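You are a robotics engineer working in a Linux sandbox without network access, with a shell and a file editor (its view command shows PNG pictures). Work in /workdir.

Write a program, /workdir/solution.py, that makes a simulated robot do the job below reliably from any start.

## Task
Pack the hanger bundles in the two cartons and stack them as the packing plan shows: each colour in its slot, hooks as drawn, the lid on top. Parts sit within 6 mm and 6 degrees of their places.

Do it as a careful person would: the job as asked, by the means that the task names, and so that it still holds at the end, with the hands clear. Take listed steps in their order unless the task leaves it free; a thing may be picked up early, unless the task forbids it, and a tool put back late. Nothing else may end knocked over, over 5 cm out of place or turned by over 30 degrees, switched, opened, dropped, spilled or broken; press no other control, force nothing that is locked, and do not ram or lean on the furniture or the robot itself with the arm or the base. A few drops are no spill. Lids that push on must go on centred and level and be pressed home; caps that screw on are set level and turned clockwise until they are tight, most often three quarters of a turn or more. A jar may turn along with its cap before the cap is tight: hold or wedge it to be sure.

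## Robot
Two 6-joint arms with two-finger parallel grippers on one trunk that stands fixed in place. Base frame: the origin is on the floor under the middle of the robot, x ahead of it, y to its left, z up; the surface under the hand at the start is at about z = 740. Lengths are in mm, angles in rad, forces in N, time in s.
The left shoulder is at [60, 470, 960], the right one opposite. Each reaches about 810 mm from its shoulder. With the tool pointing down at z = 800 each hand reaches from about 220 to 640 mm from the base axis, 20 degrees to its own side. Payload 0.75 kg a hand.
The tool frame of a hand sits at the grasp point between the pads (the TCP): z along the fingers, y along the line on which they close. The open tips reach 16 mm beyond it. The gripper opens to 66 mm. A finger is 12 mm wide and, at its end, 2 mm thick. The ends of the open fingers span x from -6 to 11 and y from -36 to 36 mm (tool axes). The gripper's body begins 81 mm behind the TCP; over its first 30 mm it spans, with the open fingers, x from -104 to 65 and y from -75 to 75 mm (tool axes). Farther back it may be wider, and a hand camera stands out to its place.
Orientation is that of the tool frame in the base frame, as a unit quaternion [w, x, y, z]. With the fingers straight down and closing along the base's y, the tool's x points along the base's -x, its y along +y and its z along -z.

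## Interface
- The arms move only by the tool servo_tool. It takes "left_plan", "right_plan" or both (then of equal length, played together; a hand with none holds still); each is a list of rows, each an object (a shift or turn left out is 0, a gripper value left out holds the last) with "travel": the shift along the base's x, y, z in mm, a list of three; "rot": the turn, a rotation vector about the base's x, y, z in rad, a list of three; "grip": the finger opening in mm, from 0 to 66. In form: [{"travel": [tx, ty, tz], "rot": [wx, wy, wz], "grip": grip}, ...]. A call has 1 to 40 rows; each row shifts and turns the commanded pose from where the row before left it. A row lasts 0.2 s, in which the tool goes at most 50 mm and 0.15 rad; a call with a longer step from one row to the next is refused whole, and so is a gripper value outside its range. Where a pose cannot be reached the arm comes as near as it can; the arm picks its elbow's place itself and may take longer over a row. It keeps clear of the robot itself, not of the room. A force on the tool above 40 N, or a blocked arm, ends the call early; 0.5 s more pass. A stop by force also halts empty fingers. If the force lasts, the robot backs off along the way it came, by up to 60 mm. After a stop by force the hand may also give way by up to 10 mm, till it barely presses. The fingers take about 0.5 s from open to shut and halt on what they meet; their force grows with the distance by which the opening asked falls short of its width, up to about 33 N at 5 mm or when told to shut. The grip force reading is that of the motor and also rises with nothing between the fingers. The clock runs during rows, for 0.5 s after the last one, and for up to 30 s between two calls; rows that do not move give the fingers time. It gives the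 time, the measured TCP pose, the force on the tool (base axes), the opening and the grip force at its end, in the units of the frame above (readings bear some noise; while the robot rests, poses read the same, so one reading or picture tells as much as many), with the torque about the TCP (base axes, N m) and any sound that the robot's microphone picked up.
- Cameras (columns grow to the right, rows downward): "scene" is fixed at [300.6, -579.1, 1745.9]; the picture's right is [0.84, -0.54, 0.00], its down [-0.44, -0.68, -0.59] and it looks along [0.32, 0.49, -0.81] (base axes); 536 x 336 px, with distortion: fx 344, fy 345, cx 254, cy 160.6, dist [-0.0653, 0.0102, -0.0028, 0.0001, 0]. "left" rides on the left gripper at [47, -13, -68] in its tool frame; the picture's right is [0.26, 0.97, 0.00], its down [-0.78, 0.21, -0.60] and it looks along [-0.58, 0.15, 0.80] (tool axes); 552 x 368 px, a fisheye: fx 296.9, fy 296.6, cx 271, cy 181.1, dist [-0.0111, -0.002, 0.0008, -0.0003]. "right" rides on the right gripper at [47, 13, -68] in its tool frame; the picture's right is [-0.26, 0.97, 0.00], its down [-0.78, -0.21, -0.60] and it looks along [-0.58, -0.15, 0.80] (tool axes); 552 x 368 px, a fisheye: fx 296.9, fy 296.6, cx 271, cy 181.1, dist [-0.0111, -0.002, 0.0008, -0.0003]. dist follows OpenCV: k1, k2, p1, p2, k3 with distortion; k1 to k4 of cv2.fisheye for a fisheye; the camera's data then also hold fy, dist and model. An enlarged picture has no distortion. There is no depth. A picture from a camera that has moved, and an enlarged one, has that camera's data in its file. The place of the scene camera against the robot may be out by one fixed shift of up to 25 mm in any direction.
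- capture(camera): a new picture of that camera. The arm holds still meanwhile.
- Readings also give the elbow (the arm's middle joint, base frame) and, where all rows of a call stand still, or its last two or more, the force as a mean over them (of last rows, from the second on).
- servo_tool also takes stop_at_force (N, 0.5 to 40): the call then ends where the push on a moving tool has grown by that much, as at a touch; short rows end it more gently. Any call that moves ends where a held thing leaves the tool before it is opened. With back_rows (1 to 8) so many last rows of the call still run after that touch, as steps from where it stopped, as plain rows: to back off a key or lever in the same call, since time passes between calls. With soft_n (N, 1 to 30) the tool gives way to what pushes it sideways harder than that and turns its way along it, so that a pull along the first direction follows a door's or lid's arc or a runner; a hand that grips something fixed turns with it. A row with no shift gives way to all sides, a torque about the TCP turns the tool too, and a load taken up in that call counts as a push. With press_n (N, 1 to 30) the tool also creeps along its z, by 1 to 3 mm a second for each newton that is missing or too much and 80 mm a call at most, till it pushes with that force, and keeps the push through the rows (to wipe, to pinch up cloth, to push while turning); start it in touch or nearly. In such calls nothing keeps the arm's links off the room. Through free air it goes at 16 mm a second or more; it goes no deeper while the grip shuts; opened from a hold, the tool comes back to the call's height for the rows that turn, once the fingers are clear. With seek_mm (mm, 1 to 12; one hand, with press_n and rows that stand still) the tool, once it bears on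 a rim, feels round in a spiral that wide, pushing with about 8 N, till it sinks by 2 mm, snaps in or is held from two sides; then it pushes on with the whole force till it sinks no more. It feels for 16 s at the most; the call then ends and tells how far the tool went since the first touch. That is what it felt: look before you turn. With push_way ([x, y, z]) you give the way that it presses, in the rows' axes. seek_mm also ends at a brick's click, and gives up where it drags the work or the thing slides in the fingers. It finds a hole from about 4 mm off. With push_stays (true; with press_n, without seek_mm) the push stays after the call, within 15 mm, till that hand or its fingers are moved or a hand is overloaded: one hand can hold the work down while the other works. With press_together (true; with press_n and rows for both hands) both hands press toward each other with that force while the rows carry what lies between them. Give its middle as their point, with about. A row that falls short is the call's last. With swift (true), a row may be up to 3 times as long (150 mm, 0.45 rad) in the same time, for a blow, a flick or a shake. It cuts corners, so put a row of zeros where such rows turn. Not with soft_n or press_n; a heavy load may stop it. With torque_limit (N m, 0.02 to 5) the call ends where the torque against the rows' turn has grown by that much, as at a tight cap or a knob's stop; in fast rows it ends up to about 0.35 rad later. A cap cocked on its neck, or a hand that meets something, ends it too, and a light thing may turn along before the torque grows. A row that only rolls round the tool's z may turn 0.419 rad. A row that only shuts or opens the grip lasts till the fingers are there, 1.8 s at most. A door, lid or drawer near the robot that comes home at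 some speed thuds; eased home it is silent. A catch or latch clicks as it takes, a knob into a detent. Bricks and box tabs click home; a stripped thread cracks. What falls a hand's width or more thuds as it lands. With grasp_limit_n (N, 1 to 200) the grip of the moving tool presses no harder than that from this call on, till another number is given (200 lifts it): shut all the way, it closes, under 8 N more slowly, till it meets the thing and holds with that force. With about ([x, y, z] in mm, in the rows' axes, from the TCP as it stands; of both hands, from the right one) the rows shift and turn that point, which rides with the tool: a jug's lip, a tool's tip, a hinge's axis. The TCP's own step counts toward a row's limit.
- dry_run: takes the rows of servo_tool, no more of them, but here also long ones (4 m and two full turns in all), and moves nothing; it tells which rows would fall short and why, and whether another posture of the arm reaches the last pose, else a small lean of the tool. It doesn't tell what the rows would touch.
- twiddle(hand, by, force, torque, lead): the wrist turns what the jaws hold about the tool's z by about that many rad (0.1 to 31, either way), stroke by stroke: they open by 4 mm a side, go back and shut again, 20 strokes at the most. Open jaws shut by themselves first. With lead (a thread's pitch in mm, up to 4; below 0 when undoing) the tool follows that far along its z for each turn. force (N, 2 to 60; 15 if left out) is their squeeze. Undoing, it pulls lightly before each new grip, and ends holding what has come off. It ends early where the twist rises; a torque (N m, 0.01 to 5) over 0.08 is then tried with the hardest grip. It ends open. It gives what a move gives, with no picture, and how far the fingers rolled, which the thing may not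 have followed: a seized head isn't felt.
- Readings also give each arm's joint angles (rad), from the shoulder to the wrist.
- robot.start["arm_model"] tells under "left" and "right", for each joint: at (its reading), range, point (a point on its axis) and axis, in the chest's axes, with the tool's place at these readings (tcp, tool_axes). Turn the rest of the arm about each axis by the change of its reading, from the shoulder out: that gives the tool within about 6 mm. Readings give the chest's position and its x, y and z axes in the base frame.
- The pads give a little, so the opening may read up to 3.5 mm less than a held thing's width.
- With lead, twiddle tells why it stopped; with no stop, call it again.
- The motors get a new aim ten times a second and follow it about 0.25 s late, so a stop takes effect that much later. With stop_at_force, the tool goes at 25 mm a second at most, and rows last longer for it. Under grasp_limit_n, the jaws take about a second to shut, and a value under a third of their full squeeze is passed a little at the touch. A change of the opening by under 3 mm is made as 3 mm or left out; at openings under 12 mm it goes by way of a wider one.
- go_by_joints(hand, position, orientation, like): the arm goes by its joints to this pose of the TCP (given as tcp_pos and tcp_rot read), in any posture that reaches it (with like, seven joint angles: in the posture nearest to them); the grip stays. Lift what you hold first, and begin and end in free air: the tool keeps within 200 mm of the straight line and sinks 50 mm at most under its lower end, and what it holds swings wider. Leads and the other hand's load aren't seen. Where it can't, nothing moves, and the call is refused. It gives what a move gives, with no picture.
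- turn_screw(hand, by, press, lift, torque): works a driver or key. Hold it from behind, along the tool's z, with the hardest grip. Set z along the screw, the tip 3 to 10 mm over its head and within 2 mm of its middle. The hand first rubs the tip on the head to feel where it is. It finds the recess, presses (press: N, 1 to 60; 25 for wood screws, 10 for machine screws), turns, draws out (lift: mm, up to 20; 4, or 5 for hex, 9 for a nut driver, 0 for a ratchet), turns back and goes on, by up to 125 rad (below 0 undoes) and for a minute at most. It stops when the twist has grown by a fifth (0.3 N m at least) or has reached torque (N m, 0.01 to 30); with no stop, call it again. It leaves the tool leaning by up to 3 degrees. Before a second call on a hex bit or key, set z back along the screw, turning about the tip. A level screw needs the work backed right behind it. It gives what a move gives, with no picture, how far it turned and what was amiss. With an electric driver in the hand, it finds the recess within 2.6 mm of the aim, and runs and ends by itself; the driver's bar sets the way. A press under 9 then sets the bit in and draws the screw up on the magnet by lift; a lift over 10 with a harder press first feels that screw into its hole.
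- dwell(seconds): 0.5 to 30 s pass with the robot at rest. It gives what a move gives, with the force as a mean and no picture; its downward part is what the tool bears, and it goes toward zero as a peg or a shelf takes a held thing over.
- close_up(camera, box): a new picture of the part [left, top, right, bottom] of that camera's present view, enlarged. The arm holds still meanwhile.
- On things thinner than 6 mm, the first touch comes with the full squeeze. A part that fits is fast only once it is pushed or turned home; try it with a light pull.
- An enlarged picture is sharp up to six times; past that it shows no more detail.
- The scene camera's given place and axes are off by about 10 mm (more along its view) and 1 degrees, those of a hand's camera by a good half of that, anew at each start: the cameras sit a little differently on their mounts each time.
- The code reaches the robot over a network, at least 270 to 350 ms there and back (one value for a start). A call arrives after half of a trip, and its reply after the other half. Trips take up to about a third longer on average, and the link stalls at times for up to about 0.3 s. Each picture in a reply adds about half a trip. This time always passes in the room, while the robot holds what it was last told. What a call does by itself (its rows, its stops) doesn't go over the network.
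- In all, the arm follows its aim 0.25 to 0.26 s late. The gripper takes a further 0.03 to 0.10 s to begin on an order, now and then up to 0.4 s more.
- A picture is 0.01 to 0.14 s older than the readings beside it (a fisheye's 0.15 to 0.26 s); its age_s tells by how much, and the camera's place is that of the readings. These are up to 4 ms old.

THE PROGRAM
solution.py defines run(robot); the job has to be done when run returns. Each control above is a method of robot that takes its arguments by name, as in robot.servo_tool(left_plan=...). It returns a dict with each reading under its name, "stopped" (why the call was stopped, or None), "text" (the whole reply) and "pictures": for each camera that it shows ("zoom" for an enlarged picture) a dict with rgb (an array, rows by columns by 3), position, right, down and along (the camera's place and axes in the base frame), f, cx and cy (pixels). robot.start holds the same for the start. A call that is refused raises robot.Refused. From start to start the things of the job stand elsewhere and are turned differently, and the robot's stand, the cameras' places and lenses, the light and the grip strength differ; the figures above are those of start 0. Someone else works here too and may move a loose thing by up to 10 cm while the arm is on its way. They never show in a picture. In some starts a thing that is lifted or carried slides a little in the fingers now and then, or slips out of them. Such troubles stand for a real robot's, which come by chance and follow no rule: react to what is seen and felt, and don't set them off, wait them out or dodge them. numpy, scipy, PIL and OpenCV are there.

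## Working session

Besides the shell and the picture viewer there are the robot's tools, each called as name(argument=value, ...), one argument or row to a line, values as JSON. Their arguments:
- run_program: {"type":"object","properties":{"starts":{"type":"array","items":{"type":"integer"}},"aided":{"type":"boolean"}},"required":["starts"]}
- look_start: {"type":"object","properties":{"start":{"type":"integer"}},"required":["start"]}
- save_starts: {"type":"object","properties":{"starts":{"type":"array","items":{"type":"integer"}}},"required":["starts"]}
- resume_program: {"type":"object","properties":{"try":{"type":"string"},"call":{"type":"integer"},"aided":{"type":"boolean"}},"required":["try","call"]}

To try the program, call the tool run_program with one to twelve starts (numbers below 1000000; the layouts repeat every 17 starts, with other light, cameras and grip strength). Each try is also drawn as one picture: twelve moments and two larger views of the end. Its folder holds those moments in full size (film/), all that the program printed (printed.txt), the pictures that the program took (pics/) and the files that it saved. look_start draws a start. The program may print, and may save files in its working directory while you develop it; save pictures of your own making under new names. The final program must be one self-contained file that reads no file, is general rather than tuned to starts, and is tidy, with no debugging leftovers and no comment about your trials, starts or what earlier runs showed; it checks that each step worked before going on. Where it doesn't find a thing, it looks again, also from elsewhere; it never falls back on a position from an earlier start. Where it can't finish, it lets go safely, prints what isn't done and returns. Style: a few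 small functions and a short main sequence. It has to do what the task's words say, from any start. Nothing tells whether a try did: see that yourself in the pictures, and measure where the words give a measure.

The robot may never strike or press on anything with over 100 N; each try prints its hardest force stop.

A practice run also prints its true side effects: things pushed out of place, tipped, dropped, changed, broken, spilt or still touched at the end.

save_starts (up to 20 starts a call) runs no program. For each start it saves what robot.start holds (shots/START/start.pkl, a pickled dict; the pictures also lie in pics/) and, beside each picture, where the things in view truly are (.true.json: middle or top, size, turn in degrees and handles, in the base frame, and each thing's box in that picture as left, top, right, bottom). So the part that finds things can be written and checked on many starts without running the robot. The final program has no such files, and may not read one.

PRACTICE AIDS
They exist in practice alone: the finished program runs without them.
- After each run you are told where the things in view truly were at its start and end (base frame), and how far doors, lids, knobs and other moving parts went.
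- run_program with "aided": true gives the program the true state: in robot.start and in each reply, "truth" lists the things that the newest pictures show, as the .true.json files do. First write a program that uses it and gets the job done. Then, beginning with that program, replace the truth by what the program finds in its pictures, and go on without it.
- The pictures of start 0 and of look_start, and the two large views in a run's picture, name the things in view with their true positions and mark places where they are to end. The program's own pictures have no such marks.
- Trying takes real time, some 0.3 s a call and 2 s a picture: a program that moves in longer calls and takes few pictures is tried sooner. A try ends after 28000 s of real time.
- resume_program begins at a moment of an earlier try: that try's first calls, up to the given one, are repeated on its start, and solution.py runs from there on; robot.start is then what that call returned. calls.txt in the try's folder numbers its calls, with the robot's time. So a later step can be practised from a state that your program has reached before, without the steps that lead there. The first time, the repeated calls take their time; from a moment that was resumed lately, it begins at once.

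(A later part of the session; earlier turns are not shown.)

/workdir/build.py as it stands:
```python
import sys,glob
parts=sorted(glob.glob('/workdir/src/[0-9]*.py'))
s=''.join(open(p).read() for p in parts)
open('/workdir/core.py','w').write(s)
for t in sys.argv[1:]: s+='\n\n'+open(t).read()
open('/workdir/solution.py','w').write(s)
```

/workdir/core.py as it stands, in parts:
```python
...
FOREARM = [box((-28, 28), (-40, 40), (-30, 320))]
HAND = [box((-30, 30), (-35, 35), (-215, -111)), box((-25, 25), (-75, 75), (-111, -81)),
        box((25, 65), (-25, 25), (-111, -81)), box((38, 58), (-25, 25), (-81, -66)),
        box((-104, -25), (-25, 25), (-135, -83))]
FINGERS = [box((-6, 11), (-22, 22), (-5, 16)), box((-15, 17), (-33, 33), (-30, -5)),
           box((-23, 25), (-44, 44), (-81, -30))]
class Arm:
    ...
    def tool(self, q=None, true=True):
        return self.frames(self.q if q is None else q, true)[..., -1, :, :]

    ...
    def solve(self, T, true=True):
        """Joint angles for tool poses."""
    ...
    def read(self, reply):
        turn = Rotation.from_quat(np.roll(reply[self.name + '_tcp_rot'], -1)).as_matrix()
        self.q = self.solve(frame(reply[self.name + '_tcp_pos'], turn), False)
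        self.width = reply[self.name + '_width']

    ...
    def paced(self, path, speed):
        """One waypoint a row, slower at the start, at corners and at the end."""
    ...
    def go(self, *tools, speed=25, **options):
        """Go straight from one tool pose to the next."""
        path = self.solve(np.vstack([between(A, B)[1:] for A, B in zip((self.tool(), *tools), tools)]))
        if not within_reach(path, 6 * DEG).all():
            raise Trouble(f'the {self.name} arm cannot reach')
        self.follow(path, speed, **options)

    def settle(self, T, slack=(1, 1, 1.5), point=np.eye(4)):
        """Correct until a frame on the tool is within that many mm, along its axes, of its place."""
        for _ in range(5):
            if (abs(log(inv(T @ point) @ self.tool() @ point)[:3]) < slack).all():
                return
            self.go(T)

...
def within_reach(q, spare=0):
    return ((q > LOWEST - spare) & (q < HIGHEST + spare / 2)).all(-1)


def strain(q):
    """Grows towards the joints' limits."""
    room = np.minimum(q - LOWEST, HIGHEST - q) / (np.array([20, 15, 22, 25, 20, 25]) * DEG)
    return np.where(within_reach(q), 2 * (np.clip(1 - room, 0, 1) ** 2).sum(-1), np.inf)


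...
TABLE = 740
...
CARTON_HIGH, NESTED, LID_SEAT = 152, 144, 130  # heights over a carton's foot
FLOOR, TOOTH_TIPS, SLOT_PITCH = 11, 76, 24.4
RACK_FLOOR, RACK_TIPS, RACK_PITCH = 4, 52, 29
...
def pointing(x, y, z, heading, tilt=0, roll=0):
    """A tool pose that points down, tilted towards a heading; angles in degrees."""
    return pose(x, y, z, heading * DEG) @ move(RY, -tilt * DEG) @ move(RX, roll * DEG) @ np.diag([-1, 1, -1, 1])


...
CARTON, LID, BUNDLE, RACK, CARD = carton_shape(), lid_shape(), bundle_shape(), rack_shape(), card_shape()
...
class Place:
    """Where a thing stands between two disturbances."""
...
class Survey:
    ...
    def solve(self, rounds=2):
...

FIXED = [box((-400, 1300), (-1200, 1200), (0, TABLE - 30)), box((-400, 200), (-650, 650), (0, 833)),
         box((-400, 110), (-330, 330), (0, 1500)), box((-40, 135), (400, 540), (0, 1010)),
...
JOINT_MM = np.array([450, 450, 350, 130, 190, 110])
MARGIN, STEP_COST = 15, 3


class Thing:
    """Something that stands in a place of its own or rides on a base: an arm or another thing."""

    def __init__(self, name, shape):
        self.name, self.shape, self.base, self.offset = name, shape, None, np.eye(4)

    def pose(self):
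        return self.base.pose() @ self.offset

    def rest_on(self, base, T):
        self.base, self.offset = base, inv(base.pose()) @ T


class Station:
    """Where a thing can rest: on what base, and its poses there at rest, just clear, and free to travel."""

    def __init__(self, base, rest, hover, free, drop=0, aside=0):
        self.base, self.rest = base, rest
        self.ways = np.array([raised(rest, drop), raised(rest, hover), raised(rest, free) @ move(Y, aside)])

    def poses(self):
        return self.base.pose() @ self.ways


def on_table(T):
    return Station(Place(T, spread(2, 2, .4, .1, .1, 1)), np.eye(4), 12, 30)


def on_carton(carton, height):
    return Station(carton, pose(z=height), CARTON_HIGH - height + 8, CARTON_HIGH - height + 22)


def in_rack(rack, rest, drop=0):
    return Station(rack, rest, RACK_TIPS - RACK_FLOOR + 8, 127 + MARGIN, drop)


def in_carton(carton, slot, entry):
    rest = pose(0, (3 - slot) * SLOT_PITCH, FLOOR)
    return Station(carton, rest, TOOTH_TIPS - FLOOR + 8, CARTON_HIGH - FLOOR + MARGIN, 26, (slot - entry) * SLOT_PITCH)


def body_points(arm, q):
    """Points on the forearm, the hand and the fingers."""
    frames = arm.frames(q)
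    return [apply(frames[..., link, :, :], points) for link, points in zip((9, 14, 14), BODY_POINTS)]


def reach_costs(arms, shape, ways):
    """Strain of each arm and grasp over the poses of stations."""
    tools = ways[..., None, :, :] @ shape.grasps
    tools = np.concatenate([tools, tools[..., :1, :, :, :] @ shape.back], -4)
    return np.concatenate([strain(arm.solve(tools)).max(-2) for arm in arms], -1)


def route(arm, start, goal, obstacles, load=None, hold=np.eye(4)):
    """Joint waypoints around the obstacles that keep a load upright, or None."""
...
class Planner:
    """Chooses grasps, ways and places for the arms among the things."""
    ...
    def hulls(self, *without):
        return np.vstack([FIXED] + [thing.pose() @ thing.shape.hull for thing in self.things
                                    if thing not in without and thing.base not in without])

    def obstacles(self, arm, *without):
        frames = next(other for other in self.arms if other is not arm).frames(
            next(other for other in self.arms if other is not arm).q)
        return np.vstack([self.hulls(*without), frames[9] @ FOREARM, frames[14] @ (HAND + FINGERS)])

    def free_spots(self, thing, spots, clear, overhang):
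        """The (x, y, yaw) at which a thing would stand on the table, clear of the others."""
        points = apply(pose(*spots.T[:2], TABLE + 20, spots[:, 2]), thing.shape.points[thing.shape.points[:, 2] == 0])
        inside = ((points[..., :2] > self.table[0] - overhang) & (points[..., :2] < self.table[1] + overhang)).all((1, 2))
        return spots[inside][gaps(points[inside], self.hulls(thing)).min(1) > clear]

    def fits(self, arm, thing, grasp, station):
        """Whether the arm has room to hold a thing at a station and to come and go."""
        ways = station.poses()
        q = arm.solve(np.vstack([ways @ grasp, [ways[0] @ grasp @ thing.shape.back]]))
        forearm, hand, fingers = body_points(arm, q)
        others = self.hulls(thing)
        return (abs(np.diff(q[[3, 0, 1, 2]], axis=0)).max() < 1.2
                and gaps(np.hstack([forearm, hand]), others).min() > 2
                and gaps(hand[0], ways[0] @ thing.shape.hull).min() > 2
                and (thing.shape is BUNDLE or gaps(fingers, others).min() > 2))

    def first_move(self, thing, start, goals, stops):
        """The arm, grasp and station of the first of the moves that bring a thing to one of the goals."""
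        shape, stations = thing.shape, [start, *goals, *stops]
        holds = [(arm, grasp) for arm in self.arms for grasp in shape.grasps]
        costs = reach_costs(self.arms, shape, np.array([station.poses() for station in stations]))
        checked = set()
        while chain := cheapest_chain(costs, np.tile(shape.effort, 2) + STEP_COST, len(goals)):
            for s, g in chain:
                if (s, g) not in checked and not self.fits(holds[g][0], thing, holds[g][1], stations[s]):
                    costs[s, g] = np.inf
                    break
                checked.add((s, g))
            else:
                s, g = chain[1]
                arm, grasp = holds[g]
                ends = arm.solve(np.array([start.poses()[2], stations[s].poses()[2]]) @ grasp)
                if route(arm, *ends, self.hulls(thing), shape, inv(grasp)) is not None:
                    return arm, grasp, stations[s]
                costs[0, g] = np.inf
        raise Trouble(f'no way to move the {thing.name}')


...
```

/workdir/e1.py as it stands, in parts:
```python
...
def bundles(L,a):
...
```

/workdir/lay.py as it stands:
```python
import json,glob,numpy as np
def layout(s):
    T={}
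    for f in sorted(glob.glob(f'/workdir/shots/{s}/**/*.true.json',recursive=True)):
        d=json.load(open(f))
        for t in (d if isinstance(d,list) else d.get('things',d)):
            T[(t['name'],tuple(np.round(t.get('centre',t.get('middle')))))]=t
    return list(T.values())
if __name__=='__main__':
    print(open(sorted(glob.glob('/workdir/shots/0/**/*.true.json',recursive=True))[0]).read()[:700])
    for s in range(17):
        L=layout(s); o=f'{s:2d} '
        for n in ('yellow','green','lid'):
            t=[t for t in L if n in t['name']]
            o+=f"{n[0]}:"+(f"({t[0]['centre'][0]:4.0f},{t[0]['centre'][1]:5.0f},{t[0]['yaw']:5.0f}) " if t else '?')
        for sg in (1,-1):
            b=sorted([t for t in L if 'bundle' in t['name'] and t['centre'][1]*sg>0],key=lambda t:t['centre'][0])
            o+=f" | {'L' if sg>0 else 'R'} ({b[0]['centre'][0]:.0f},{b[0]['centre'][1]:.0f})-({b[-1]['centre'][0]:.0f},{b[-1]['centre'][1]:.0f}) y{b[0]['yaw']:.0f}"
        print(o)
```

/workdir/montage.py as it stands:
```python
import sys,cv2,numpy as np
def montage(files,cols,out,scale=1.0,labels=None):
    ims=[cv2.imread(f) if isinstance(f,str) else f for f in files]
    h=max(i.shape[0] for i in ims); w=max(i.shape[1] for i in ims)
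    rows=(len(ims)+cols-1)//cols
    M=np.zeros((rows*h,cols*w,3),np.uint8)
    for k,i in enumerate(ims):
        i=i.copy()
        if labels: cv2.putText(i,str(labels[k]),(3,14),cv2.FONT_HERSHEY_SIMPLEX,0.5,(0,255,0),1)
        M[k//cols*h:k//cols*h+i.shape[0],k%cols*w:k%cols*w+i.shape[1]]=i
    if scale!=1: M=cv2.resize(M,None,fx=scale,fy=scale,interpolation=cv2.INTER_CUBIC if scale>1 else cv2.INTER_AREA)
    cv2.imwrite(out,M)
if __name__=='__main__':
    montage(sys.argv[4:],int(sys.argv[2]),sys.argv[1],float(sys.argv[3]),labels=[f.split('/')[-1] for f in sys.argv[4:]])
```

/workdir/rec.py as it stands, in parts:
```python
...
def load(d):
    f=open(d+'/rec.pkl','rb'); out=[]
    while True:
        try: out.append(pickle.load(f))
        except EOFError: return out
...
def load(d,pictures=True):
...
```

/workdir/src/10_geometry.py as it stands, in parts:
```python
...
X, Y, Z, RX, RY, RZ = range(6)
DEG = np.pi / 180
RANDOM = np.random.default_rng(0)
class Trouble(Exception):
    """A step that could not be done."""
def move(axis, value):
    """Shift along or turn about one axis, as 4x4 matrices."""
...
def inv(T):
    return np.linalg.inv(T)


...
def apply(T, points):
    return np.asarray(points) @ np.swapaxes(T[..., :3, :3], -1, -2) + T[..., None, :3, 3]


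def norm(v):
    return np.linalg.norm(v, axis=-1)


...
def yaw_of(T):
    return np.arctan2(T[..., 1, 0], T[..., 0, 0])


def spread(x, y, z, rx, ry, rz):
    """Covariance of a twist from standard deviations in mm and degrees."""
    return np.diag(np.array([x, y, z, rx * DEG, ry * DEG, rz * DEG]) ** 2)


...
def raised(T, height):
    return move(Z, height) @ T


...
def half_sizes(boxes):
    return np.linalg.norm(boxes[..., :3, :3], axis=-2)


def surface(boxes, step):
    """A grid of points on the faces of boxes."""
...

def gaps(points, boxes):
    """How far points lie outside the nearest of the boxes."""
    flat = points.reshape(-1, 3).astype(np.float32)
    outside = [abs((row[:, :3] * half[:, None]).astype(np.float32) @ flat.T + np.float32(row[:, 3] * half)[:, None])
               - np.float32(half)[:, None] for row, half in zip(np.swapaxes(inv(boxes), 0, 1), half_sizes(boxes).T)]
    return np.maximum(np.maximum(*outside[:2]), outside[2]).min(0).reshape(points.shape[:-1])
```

```bash
cd /workdir && python3 - <<'E'
p='/workdir/src/10_geometry.py'; s=open(p).read()
a=s.index('def gaps(')
s=s[:a]+'''def gaps(points, boxes):
    """How far points lie outside the nearest of the boxes."""
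    flat = np.vstack([points.reshape(-1, 3).T, np.ones(points.size // 3)]).astype(np.float32)
    halves = half_sizes(boxes)[..., None].astype(np.float32)
    least = np.full(flat.shape[1], np.inf, np.float32)
    for rows, half in zip(inv(boxes)[:, :3].astype(np.float32) * halves, halves):
        least = np.minimum(least, (abs(rows @ flat) - half).max(0))
    return least.reshape(points.shape[:-1])
'''
open(p,'w').write(s)
p='/workdir/src/60_planning.py'; s=open(p).read()
s=s.replace("(0, TABLE - 30))","(0, TABLE))")
a=s.index('class Thing:'); b=s.index('def body_points')
s=s[:a]+'''class Thing:
    """Something that rides on a base: a place of its own, an arm or another thing."""

    def __init__(self, name, shape, base, offset=np.eye(4), rise=(12, 30)):
        self.name, self.shape, self.base, self.offset, self.rise = name, shape, base, offset, rise

    def pose(self):
        return self.base.pose() @ self.offset

    def rest_on(self, base, T):
        self.base, self.offset = base, inv(base.pose()) @ T


class Station:
    """Where a thing can rest on a base, and how far above that it is just clear and free to travel."""

    def __init__(self, base, rest, rise, drop=0, aside=0):
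        self.base, self.rest, self.rise, self.effort = base, rest, rise, abs(aside) / 80
        self.ways = raised(rest, [drop, *rise]) @ move(Y, [0, 0, aside])

    def poses(self):
        return self.base.pose() @ self.ways


def on_table(x, y, yaw):
    return Station(Place(pose(x, y, TABLE, yaw), SET_DOWN), np.eye(4), (12, 30))


def on_carton(carton, height):
    return Station(carton, pose(z=height), CARTON_HIGH - height + np.array([8, MARGIN + 5]))


def in_carton(carton, slot, entry):
    rise = TOOTH_TIPS - FLOOR + 8, CARTON_HIGH - FLOOR + MARGIN
    return Station(carton, pose(0, (3 - slot) * SLOT_PITCH, FLOOR), rise, 26, (slot - entry) * SLOT_PITCH)


def in_rack(rack, slot, turned):
    rise = RACK_TIPS - RACK_FLOOR + 8, 127 + MARGIN
    return Station(rack, pose(0, (slot - 3) * RACK_PITCH, RACK_FLOOR, turned * np.pi), rise, 10)


'''+s[b:]
a=s.index('    def obstacles('); b=s.index('    def fits(')
s=s[:a]+'''    def obstacles(self, arm, *without):
        other = self.arms[arm is self.arms[0]]
        frames = other.frames(other.q)
        return np.vstack([self.hulls(*without), frames[9] @ FOREARM, frames[14] @ (HAND + FINGERS)])

    def room(self, thing, spots):
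        """How clear of the others and how far inside the known table a thing would stand at (x, y, yaw)."""
        foot = surface(thing.shape.hull[:1] @ np.diag([1, 1, 1e-3, 1]), 48)
        foot = np.unique(foot[abs(apply(inv(thing.shape.hull[0]), foot)).max(1) > .99] * [1, 1, 0], axis=0)
        points = apply(pose(spots[:, 0], spots[:, 1], TABLE + 25, spots[:, 2]), foot)
        inside = np.minimum(points[..., :2] - self.table[0], self.table[1] - points[..., :2]).min((1, 2))
        return gaps(points, self.hulls(thing)).min(1), inside

    def table_stops(self, thing):
        """Free places on the table at which a thing can be taken anew."""
        spots = RANDOM.uniform([*self.table[0], -np.pi], [*self.table[1], np.pi], (3000, 3))
        spots = np.vstack([spots, [*thing.pose()[:2, 3], yaw_of(thing.pose())] + RANDOM.normal(0, [50, 50, .7], (300, 3))])
        clear, inside = self.room(thing, spots)
        return [on_table(*spot) for spot in RANDOM.permutation(spots[(clear > 15) & (inside > -10)])[:160]]

    def stack_spot(self, carton, tiers):
        """The (x, y, yaw) from which the slots of both tiers are easiest to fill with their bundles."""
        spots = np.mgrid[self.table[0, 0] + 60:740:22, -450:450:15, -np.pi:np.pi:np.pi / 12].reshape(3, -1).T
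        for step in (1, .4, .15):
            clear, inside = self.room(carton, spots)
            usable = (clear > 7) & (inside > -40)
            spots, costs = spots[usable], ((25 - clear) / 14) ** 2 + (np.minimum(inside, 0) / 22) ** 2
            costs = costs[usable] + sum(self.tier_costs(spots, NESTED * i, bundles) for i, bundles in enumerate(tiers))
            if not np.isfinite(costs).any():
                raise Trouble('no place for the stack')
            best = spots[np.argsort(costs)[:10]]
            spots = np.vstack([best, best.repeat(40, 0) + RANDOM.normal(0, step * np.array([12, 10, .1]), (400, 3))])
        return best[0]

    def tier_costs(self, spots, height, bundles):
        ways = np.array([in_carton(None, slot, slot).ways[1:] for slot in (0, 6)])
        tools = pose(spots[:, 0], spots[:, 1], TABLE + height, spots[:, 2])[:, None, None] @ ways
        costs = np.concatenate([strain(arm.solve(tools[..., None, :, :] @ BUNDLE.grasps)) for arm in self.arms], -1)
        put = np.maximum(costs[:, :, 0].max(1), costs[:, :, 1].min(1)) + np.tile(BUNDLE.effort, 2)
        ways = np.array([Station(bundle, np.eye(4), bundle.rise).poses() for bundle in bundles])
        take, turned = (reach_costs(self.arms, BUNDLE, ways @ move(RZ, turn)) for turn in (0, np.pi))
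        by_a_stop = STEP_COST + (put + np.minimum(take, turned).min(0)).min(1)
        return np.minimum((put + take[:, None]).min(2), by_a_stop).mean(0)

'''+s[b:]
s=s.replace("""    def first_move(self, thing, start, goals, stops):""","""    def first_move(self, thing, goals, stops):""")
s=s.replace("""        shape, stations = thing.shape, [start, *goals, *stops]
""","""        shape, stations = thing.shape, [Station(thing, np.eye(4), thing.rise), *goals, *stops]
""")
s=s.replace("""        checked = set()
        while chain""","""        costs, checked = costs + [[station.effort] for station in stations], set()
        while chain""")
s=s.replace("[start.poses()[2], stations","[stations[0].poses()[2], stations")
s=s.replace("MARGIN, STEP_COST = 15, 3\n","MARGIN, STEP_COST = 15, 3\nSET_DOWN = spread(3, 3, .6, .15, .15, 1.5)\n")
open(p,'w').write(s)
E
cat > src/80_job.py <<'E'


# ------------------------------------------------------------------- the job

PLAN = {'yellow': ('blue', 'blue', 'pink', 'white', 'white', 'gold', 'gold'),  # from the back to the band
        'green': ('white', 'blue', 'gold', 'gold', 'pink', 'pink', 'white')}


class Packer:
    """Moves things from station to station."""

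    def __init__(self, scene):
        self.scene = scene

    def take(self, arm, thing, grasp):
        scene, shape = self.scene, thing.shape
        scene.park(scene.other(arm))
        planned = thing.pose()
        scene.travel(arm, planned @ grasp @ shape.back, grip=shape.opening)
        scene.check(arm, thing)
        if norm((thing.pose() - planned)[:3, 3]) > 15:
            raise Trouble(f'the {thing.name} has moved')
        arm.settle(thing.pose() @ grasp @ shape.back, (2.5, 2, 4))
        arm.go(thing.pose() @ grasp, speed=16)
        arm.settle(thing.pose() @ grasp, (2, 1, 1.5))
        ways = Station(thing, np.eye(4), thing.rise).poses()
        thing.rest_on(arm, ways[0])
        arm.grip(0)
        scene.grasped(arm, thing, grasp)
        arm.go(*ways[1:] @ inv(thing.offset))
        scene.check_held(arm, thing)

    def put(self, arm, thing, station):
        scene = self.scene
        scene.travel(arm, station.poses()[2] @ inv(thing.offset), thing)
        for way in (2, 1):
            scene.check_held(arm, thing, station.base)
            arm.settle(station.poses()[way], (2, 3, 5) if way == 2 else (1.5, 1, 3), thing.offset)
            if way == 2:
                arm.go(station.poses()[1] @ inv(thing.offset), speed=20)
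        rest, hover = station.poses()[:2] @ inv(thing.offset)
        if thing.shape is BUNDLE:
            arm.go(raised(hover, -19), speed=10)
            scene.entered(arm, thing, raised(hover, -19))
        arm.go(rest, speed=12)
        scene.entered(arm, thing, rest)
        arm.grip(thing.shape.thick + (7 if thing.shape is BUNDLE else 20))
        scene.released(thing, station)
        arm.go(arm.tool() @ thing.shape.back)
        scene.check_put(arm, thing, station)

    def bring(self, thing, goals):
        for _ in range(6):
            stops = self.scene.stops(thing)
            arm, grasp, station = self.scene.first_move(thing, goals, stops)
            self.take(arm, thing, grasp)
            self.put(arm, thing, station)
            if station in goals:
                return
        raise Trouble(f'the {thing.name} is not in its place')

    def pack(self, carton, bundles):
        shoulder = self.scene.arms[int(bundles[0].pose()[1, 3] < 0)].links[:3]
        slots = list(range(7))[::1 if apply(inv(carton.pose()), [shoulder])[0, 1] < 0 else -1]
        for i, slot in enumerate(slots):
            self.bring(bundles[slot], [in_carton(carton, slot, entry) for entry in slots[i:]])


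def share_out(racks, bundles):
    """The bundles for the slots of each carton, from the rack that suits it best."""
    tiers, left = [], list(bundles)
    for colours in PLAN.values():
        rack = max(racks, key=lambda r: sum(min(colours.count(c), sum(b.base is r and b.name.startswith(c) for b in left))
                                            for c in set(colours)))
        tiers.append([])
        for colour in colours:
            tiers[-1].append(max((b for b in left if b.name.startswith(colour)), key=lambda b: b.base is rack))
            left.remove(tiers[-1][-1])
    return tiers


def do_job(scene):
    packer, (yellow, green, lid) = Packer(scene), (scene.yellow, scene.green, scene.lid)
    lower, upper = share_out(scene.racks, scene.bundles)
    packer.bring(yellow, [on_table(*scene.stack_spot(yellow, (lower, upper)))])
    packer.pack(yellow, lower)
    packer.bring(green, [on_carton(yellow, NESTED)])
    packer.pack(green, upper)
    packer.bring(lid, [on_carton(green, LID_SEAT), on_carton(Thing('', None, green, pose(yaw=np.pi)), LID_SEAT)])
    for arm in scene.arms:
        scene.park(arm)
E
cat > base_dev.py <<'E'
import sys; sys.path.insert(0,'/workdir')
import time
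def tpose(t): return pose(t['centre'][0],t['centre'][1],t['centre'][2]-t['size'][2]/2,t['yaw']*DEG)
def xyz(T): return np.r_[T[:3,3],Rotation.from_matrix(T[:3,:3]).as_euler('ZYX',degrees=True)]
np.set_printoptions(precision=1,suppress=True,linewidth=190)
class DevScene(Planner):
    def other(s,arm): return s.arms[arm is s.arms[0]]
    def build(s,L):
        g=lambda n:tpose([t for t in L if n in t['name']][0]); pin=spread(.7,.7,.4,.05,.05,.4)
        s.yellow,s.green,s.lid=[Thing(n,sh,Place(g(n),pin)) for n,sh in(('yellow',CARTON),('green',CARTON),('lid',LID))]
        s.card=Thing('card',CARD,Place(pose(*g('lid')[:3,3])@pose(140,20,0,-np.pi/2),pin)); s.racks=[]; s.bundles=[]
        for sg in(1,-1):
            b=sorted([t for t in L if 'bundle' in t['name'] and t['centre'][1]*sg>0],key=lambda t:t['centre'][0])
            c=np.array([t['centre'] for t in b]); idx=[0,1,2,3,4,5,6] if len(b)==7 else [0,2,3,4,5,6] if norm(c[1]-c[0])>40 else [0,1,2,3,4,6]
            k=np.polyfit(np.array(idx)-3,c[:,:2],1); R=pose(*k[1],740,np.arctan2(k[0,1],k[0,0])-np.pi/2)
            rack=Thing('rack',RACK,Place(R,pin)); s.racks.append(rack)
            for i in range(7):
                t=b[idx.index(i)] if i in idx else dict(name='white hanger bundle',yaw=-90)
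                st=in_rack(rack,i,t['yaw']>0); s.bundles.append(Thing(t['name'].split()[0]+f" {'LR'[sg<0]}{i}",BUNDLE,rack,st.rest,st.rise))
        s.things=[s.yellow,s.green,s.lid,s.card]+s.racks+s.bundles
        P=np.vstack([surface(t.pose()@t.shape.hull,300) for t in s.things])[:,:2]; s.table=np.array([P.min(0),P.max(0)])
    def travel(s,arm,T,load=None,**k):
        q=arm.solve(T)
        if not within_reach(q,2*DEG): raise Trouble('cannot reach')
        path=route(arm,arm.q,q,s.obstacles(arm,load),load and load.shape,load.offset if load else np.eye(4))
        if path is None: raise Trouble('no way')
        arm.follow(path,**k)
    def park(s,arm):
        T=pointing(270,540*arm.side,1100,0)
        if norm((arm.tool()-T)[:3,3])>20: s.travel(arm,T)
    def stops(s,thing):
        if thing.shape is not BUNDLE: return s.table_stops(thing)
        return [in_rack(r,i,t) for r in s.racks for i in range(7) for t in(0,1) if all(b is thing or b.base is not r or abs(b.offset[1,3]-(i-3)*RACK_PITCH)>10 for b in s.bundles)]
    def released(s,thing,st):
        thing.rise=st.rise
        if thing.shape is BUNDLE: thing.base,thing.offset=st.base,st.rest
        else: thing.base,thing.offset=Place(st.poses()[0],SET_DOWN),np.eye(4)
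    def first_move(s,thing,goals,stops):
        t=time.time(); arm,g,st=Planner.first_move(s,thing,goals,stops); w=st.poses()
        s.say(f"{thing.name}: {arm.name} tilt {np.degrees(np.arccos(-g[2,2])):.0f} at {g[:2,3].round()} -> {'GOAL' if st in goals else 'stop'} {xyz(w[0])[:4].round()} aside {st.effort*80:.0f} ({time.time()-t:.1f}s)",st in goals and thing.shape is BUNDLE)
        return arm,g,st
E
cat > offline.py <<'E'
from core import *
exec(open('base_dev.py').read())
import pickle
from lay import layout
class FakeArm(Arm):
    rows=0; calls=0
    def follow(s,path,speed=42,grip=None,rest=0): FakeArm.rows+=len(s.paced(np.vstack([s.q,path]),speed)); FakeArm.calls+=1; s.q=np.array(path[-1])
    def grip(s,w): FakeArm.calls+=2
class Off(DevScene):
    def say(s,t,minor=0):
        if not minor or V: print('   ',t)
    def check(s,*a): pass
    grasped=check_held=entered=check_put=check
V='-v' in sys.argv
for k in [int(a) for a in sys.argv[1:] if a!='-v'] or range(17):
    class R: start=pickle.load(open(f'shots/{k}/start.pkl','rb'))
    s=Off([FakeArm(R,h) for h in('left','right')]); s.build(layout(k)); t=time.time(); FakeArm.rows=FakeArm.calls=0; print(k)
    try: do_job(s); print(f'  ok {time.time()-t:.0f}s rows {FakeArm.rows} calls {FakeArm.calls}')
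    except Trouble as e: print('  FAILED',e)
E
export OMP_NUM_THREADS=1 OPENBLAS_NUM_THREADS=1; python3 build.py && time python3 offline.py 0 -v
```

```text
0
    yellow: left tilt 0 at [-136.    3.] -> GOAL [393.  59. 740. -90.] aside 0 (0.2s)
  FAILED the left arm cannot reach
real	0m1.166s
user	0m1.022s
sys	0m0.128s
```

```bash
cd /workdir && sed -i 's/arm.settle(station.poses()\[way\], (2/arm.settle(station.poses()[way] @ inv(thing.offset), (2/' src/80_job.py && export OMP_NUM_THREADS=1 OPENBLAS_NUM_THREADS=1; python3 build.py && time python3 offline.py 0 -v && python3 offline.py
```

```text
0
    yellow: left tilt 0 at [-136.    3.] -> GOAL [393.  59. 740. -90.] aside 0 (0.2s)
    blue R0: right tilt 41 at [16. -0.] -> GOAL [466.  59. 777. -90.] aside 49 (0.0s)
    blue R4: right tilt 35 at [14. -0.] -> GOAL [442.  59. 777. -90.] aside 49 (0.0s)
    pink R6: right tilt 35 at [14. -0.] -> GOAL [417.  59. 777. -90.] aside 24 (0.0s)
    white R1: right tilt 35 at [14. -0.] -> GOAL [393.  59. 777. -90.] aside 0 (0.0s)
    white R5: right tilt 28 at [11. -0.] -> GOAL [368.  59. 777. -90.] aside 24 (0.0s)
    gold R2: right tilt 28 at [11. -0.] -> GOAL [344.  59. 777. -90.] aside 0 (0.0s)
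    gold R3: right tilt 20 at [ 7. -0.] -> GOAL [320.  59. 777. -90.] aside 0 (0.2s)
    green: right tilt 32 at [-136.   31.] -> stop [ 703. -314.  740.   83.] aside 0 (0.1s)
    green: right tilt 55 at [136.  28.] -> stop [ 774. -253.  740.  148.] aside 0 (0.2s)
    green: right tilt 45 at [76. 90.] -> GOAL [393.  59. 884. -90.] aside 0 (0.2s)
    white L3: left tilt 35 at [-14.   0.] -> GOAL [466.  59. 921. -90.] aside 73 (0.2s)
    blue L4: left tilt 35 at [-14.   0.] -> GOAL [442.  59. 921. -90.] aside 73 (0.1s)
    gold L1: left tilt 35 at [-14.   0.] -> GOAL [417.  59. 921. -90.] aside 49 (0.4s)
    gold L2: left tilt 35 at [-14.   0.] -> GOAL [393.  59. 921. -90.] aside 24 (0.4s)
    pink L0: left tilt 35 at [-14.   0.] -> GOAL [368.  59. 921. -90.] aside 0 (0.2s)
    pink L6: left tilt 28 at [-11.   0.] -> GOAL [344.  59. 921. -90.] aside 0 (0.4s)
    white L5: left tilt 28 at [-11.   0.] -> GOAL [320.  59. 921. -90.] aside 0 (0.2s)
    lid: left tilt 27 at [3. 0.] -> GOAL [ 393.   59. 1014.  -90.] aside 0 (0.6s)
  ok 9s rows 1365 calls 227
0
    yellow: left tilt 0 at [-136.    3.] -> GOAL [393.  59. 740. -90.] aside 0 (0.1s)
    green: right tilt 32 at [-136.   31.] -> stop [ 703. -314.  740.   83.] aside 0 (0.1s)
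    green: right tilt 55 at [136.  28.] -> stop [ 774. -253.  740.  148.] aside 0 (0.2s)
    green: right tilt 45 at [76. 90.] -> GOAL [393.  59. 884. -90.] aside 0 (0.2s)
    lid: left tilt 27 at [3. 0.] -> GOAL [ 393.   59. 1014.  -90.] aside 0 (0.6s)
  ok 9s rows 1365 calls 227
1
    yellow: right tilt 0 at [ -3. -90.] -> stop [432. -57. 740. -24.] aside 0 (0.1s)
    yellow: left tilt 0 at [-136.   46.] -> GOAL [347. -62. 740. -90.] aside 0 (2.6s)
  FAILED no way
2
    yellow: left tilt 0 at [136.  -3.] -> GOAL [316.  26. 740.  90.] aside 0 (0.2s)
  FAILED no way to move the blue R4
3
    yellow: right tilt 0 at [136.  -3.] -> GOAL [315.  16. 740. -90.] aside 0 (0.2s)
  FAILED no way to move the gold R2
4
    yellow: left tilt 0 at [-136.    3.] -> GOAL [406.  51. 740. -90.] aside 0 (0.2s)
    green: right tilt 45 at [136. -29.] -> stop [643.  52. 740. -97.] aside 0 (0.1s)
    green: left tilt 32 at [-136.   11.] -> GOAL [406.  51. 884. -90.] aside 0 (0.7s)
    lid: left tilt 27 at [3. 0.] -> GOAL [ 406.   51. 1014.  -90.] aside 0 (0.7s)
  ok 13s rows 1323 calls 216
5
    yellow: left tilt 18 at [-136.   -8.] -> GOAL [328. -87. 740. -89.] aside 0 (0.2s)
    green: right tilt 0 at [136.  -3.] -> GOAL [328. -87. 884. -89.] aside 0 (0.2s)
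    gold L1: left tilt 0 at [3. 0.] -> stop [356. 204. 754. -89.] aside 0 (0.0s)
  FAILED no way to move the gold L2
6
    yellow: left tilt 0 at [-136.    3.] -> GOAL [402. 101. 740. -95.] aside 0 (0.2s)
    gold R3: right tilt 0 at [3. 0.] -> stop [ 380. -192.  754.  -96.] aside 0 (0.0s)
    green: right tilt 45 at [-136.  -29.] -> stop [705.  -4. 740. -30.] aside 0 (0.2s)
    green: left tilt 45 at [-76.  90.] -> GOAL [402. 101. 884. -95.] aside 0 (0.8s)
    lid: left tilt 18 at [-3.  0.] -> GOAL [ 402.  101. 1014.  -95.] aside 0 (0.8s)
  ok 10s rows 1372 calls 228
7
    yellow: right tilt 32 at [-136.   11.] -> stop [ 585. -215.  740.  -72.] aside 0 (0.1s)
    yellow: right tilt 18 at [136.   8.] -> GOAL [ 625. -232.  740. -173.] aside 0 (0.1s)
    green: right tilt 0 at [136.   3.] -> GOAL [ 625. -232.  884. -173.] aside 0 (0.2s)
    blue L4: left tilt 0 at [3. 0.] -> stop [348. 163. 754. -80.] aside 0 (0.0s)
    gold L1: left tilt 0 at [-3.  0.] -> stop [291. 153. 754. -80.] aside 0 (0.1s)
    pink L0: left tilt 20 at [-7.  0.] -> stop [291. 153. 754. -80.] aside 0 (0.0s)
    pink L6: left tilt 0 at [3. 0.] -> stop [319. 158. 754. -80.] aside 0 (0.0s)
    white L5: left tilt 0 at [3. 0.] -> stop [319. 158. 754. -80.] aside 0 (0.0s)
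  FAILED no way to move the lid
8
    yellow: right tilt 18 at [  8. -90.] -> GOAL [316. -12. 740.  90.] aside 0 (0.3s)
  FAILED no way to move the blue R0
9
    yellow: left tilt 32 at [136.  11.] -> stop [ 497.   -3.  740. -162.] aside 0 (11.5s)
    yellow: left tilt 18 at [ -8. -90.] -> stop [ 491.    6.  740. -159.] aside 0 (14.4s)
    yellow: left tilt 18 at [ -8. -90.] -> stop [ 484.   -7.  740. -163.] aside 0 (15.6s)
    yellow: left tilt 18 at [ -8. -90.] -> stop [ 464.  -15.  740. -174.] aside 0 (14.2s)
    yellow: right tilt 0 at [ 3. 90.] -> stop [478. -51. 740. 170.] aside 0 (14.3s)
    yellow: right tilt 0 at [ 3. 90.] -> stop [485. -47. 740. 175.] aside 0 (10.1s)
  FAILED the yellow is not in its place
10
    yellow: left tilt 18 at [136.   8.] -> stop [520. 117. 740. 101.] aside 0 (2.9s)
    yellow: left tilt 0 at [-3. 90.] -> GOAL [341. 115. 740. -98.] aside 0 (0.4s)
    white R5: right tilt 10 at [ 2. -0.] -> stop [ 281. -169.  754.  -98.] aside 0 (0.0s)
    gold R3: right tilt 10 at [ 2. -0.] -> stop [ 281. -169.  754.  -98.] aside 0 (0.0s)
    green: right tilt 55 at [74. 90.] -> GOAL [341. 115. 884. -98.] aside 0 (0.4s)
    lid: left tilt 20 at [3. 0.] -> GOAL [ 341.  115. 1014.  -98.] aside 0 (0.6s)
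  ok 14s rows 1549 calls 244
11
    yellow: left tilt 0 at [136.  -3.] -> GOAL [346.  47. 740.  90.] aside 0 (0.1s)
  FAILED no way to move the blue R4
12
    yellow: left tilt 0 at [ 3. 90.] -> GOAL [320.  65. 740. -90.] aside 0 (0.5s)
  FAILED no way to move the white R5
13
    yellow: right tilt 18 at [136.  -8.] -> GOAL [381.   2. 740. -89.] aside 0 (0.3s)
    green: right tilt 32 at [-136.   31.] -> stop [ 677. -184.  740.  117.] aside 0 (0.1s)
    green: right tilt 32 at [136.  31.] -> stop [ 708. -157.  740.  150.] aside 0 (0.1s)
    green: right tilt 32 at [78. 90.] -> GOAL [381.   2. 884. -89.] aside 0 (0.2s)
    gold L1: left tilt 0 at [3. 0.] -> stop [353. 300. 754. -92.] aside 0 (0.0s)
    white L5: left tilt 0 at [3. 0.] -> stop [324. 301. 754. -92.] aside 0 (0.0s)
    lid: left tilt 36 at [3. 0.] -> GOAL [ 381.    2. 1014.  -89.] aside 0 (0.6s)
  ok 10s rows 1481 calls 250
14
    yellow: left tilt 0 at [-136.    3.] -> GOAL [362.  30. 740. -90.] aside 0 (0.1s)
  FAILED no way to move the gold R3
15
    yellow: left tilt 18 at [-136.   -8.] -> GOAL [317. -13. 740. -90.] aside 0 (0.1s)
  FAILED no way to move the gold R3
16
    yellow: left tilt 0 at [-136.   -3.] -> GOAL [349.  53. 740. -90.] aside 0 (0.2s)
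  FAILED no way to move the gold R2
real	0m9.069s
user	0m8.866s
sys	0m0.200s
```

```bash
cd /workdir && cat > t14.py <<'E'
import sys
src=open('offline.py').read().split("V='-v'")[0]; exec(src); V=True
k=int(sys.argv[1])
class R: start=pickle.load(open(f'shots/{k}/start.pkl','rb'))
import core
class Dbg(Off):
    def first_move(s,thing,goals,stops):
        try: return Off.first_move(s,thing,goals,stops)
        except Trouble:
            s.why(thing,goals); raise
    def why(s,thing,goals):
        st=[Station(thing,np.eye(4),thing.rise),goals[0],goals[-1]]; sh=thing.shape
        c=reach_costs(s.arms,sh,np.array([x.poses() for x in st])); H=[(a,g) for a in s.arms for g in sh.grasps]
        for g,(a,G) in enumerate(H):
            if np.isfinite(c[1:,g]).any() or np.isfinite(c[0,g]):
                o=f'{a.name} {g%len(sh.grasps)} {c[:,g]}'
                for x,cc in zip(st,c[:,g]):
                    if not np.isfinite(cc): o+=' | -'; continue
                    w=x.poses(); q=a.solve(np.vstack([w@G,[w[0]@G@sh.back]])); f,h,fi=body_points(a,q); ob=s.hulls(thing)
                    o+=f" | jump {abs(np.diff(q[[3,0,1,2]],axis=0)).max():.1f} f {gaps(f,ob).min():.0f} h {gaps(h,ob).min():.0f} own {gaps(h[0],w[0]@sh.hull).min():.0f} load {gaps(apply(w[2],sh.points),ob).min():.0f}"
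                print(o)
s=Dbg([FakeArm(R,h) for h in('left','right')]); s.build(layout(k)); do_job(s)
E
export OMP_NUM_THREADS=1 OPENBLAS_NUM_THREADS=1; python3 t14.py 16 2>&1 | grep -v "^  File\|^    [a-z~^]*(" | head -50
```

```text
    yellow: left tilt 0 at [-136.   -3.] -> GOAL [350.  54. 740. -90.] aside 0 (0.1s)
    blue R0: right tilt 35 at [14. -0.] -> GOAL [423.  54. 777. -90.] aside 24 (0.1s)
    blue R4: right tilt 35 at [14. -0.] -> GOAL [398.  54. 777. -90.] aside 0 (0.1s)
    pink R6: right tilt 28 at [11. -0.] -> GOAL [374.  54. 777. -90.] aside 24 (0.0s)
    white R1: right tilt 28 at [11. -0.] -> GOAL [350.  54. 777. -90.] aside 0 (0.0s)
    white R5: right tilt 20 at [ 7. -0.] -> GOAL [325.  54. 777. -90.] aside 0 (0.0s)
left 0 [inf  0.  0.] | - | jump 0.3 f -9 h 83 own 71 load 15 | jump 0.2 f -9 h 83 own 71 load 15
left 1 [inf  0.  0.] | - | jump 0.3 f -2 h 72 own 60 load 15 | jump 0.2 f -10 h 72 own 60 load 15
left 2 [inf  0.  0.] | - | jump 0.3 f 1 h 59 own 53 load 15 | jump 0.2 f 1 h 59 own 53 load 15
left 3 [inf  0.  0.] | - | jump 0.2 f 6 h 46 own 49 load 15 | jump 0.2 f 0 h 46 own 49 load 15
left 4 [inf  0.  0.] | - | jump 0.2 f 8 h 35 own 55 load 15 | jump 0.2 f 8 h 35 own 55 load 15
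left 5 [inf 0.1 0.1] | - | jump 0.3 f 12 h 24 own 61 load 15 | jump 0.3 f 10 h 24 own 61 load 15
left 6 [inf 0.1 0.1] | - | jump 0.3 f 15 h 15 own 55 load 15 | jump 0.4 f 11 h 15 own 55 load 15
left 7 [inf  0.  0.] | - | jump 0.4 f 19 h 5 own 54 load 15 | jump 0.4 f 13 h 5 own 54 load 15
left 8 [inf 0.1 0.2] | - | jump 0.3 f -9 h 83 own 71 load 15 | jump 0.2 f -8 h 83 own 71 load 15
left 9 [inf 1.1 0.6] | - | jump 0.3 f -0 h 72 own 60 load 15 | jump 0.3 f -12 h 72 own 60 load 15
right 0 [ 0. inf inf] | jump 0.3 f 35 h 71 own 71 load 15 | - | -
right 1 [ 0. inf inf] | jump 0.3 f 27 h 60 own 60 load 15 | - | -
right 2 [ 0. inf inf] | jump 0.3 f 22 h 53 own 53 load 15 | - | -
right 3 [0.1 inf inf] | jump 0.2 f 17 h 42 own 49 load 15 | - | -
right 4 [0.5 inf inf] | jump 0.2 f 24 h 33 own 55 load 15 | - | -
right 5 [ 1. inf inf] | jump 0.2 f 29 h 20 own 61 load 15 | - | -
right 6 [1.6 inf inf] | jump 0.2 f 34 h 12 own 55 load 15 | - | -
right 8 [ 0. inf inf] | jump 0.3 f 34 h 67 own 71 load 15 | - | -
right 9 [ 0. inf inf] | jump 0.3 f 41 h 60 own 60 load 15 | - | -
right 10 [0.  0.2 0. ] | jump 0.3 f 50 h 53 own 53 load 15 | jump 0.3 f -4 h 59 own 53 load 15 | jump 0.2 f -13 h 59 own 53 load 15
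right 11 [0. 0. 0.] | jump 0.2 f 58 h 49 own 49 load 15 | jump 0.2 f -9 h 46 own 49 load 15 | jump 0.2 f -7 h 46 own 49 load 15
right 12 [0. 0. 0.] | jump 0.2 f 64 h 55 own 55 load 15 | jump 0.2 f -7 h 35 own 55 load 15 | jump 0.2 f -7 h 35 own 55 load 15
right 13 [0.  0.2 0.2] | jump 0.2 f 70 h 61 own 61 load 15 | jump 0.2 f -5 h 24 own 61 load 15 | jump 0.2 f -9 h 24 own 61 load 15
right 14 [0.  0.4 0.4] | jump 0.3 f 75 h 55 own 55 load 15 | jump 0.3 f -1 h 15 own 55 load 15 | jump 0.3 f -8 h 15 own 55 load 15
right 15 [0.  0.5 0.5] | jump 0.3 f 80 h 54 own 54 load 15 | jump 0.4 f 0 h 5 own 54 load 15 | jump 0.4 f -3 h 5 own 54 load 15
Traceback (most recent call last):
core.Trouble: no way to move the gold R2
```

```bash
cd /workdir && ls runs/010_start14 runs/010_start14/film && python3 -c "
import cv2
from montage import montage
montage([cv2.resize(cv2.imread(f'shots/{k}/pics/000_scene.png'),None,fx=1.4,fy=1.4)*1 for k in (0,1,6,9)],2,'v/a.png')
import numpy as np
a=cv2.imread('v/a.png'); cv2.imwrite('v/a.png',((a/255)**.6*255).astype(np.uint8))"
```

```text
runs/010_start14:
calls.txt
film
film.png
pics
printed.txt
rec.pkl
solution.py

runs/010_start14/film:
00_0s.png
01_12s.png
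02_27s.png
03_40s.png
04_55s.png
05_70s.png
06_82s.png
07_96s.png
08_108s.png
09_120s.png
10_136s.png
11_151s.png
```

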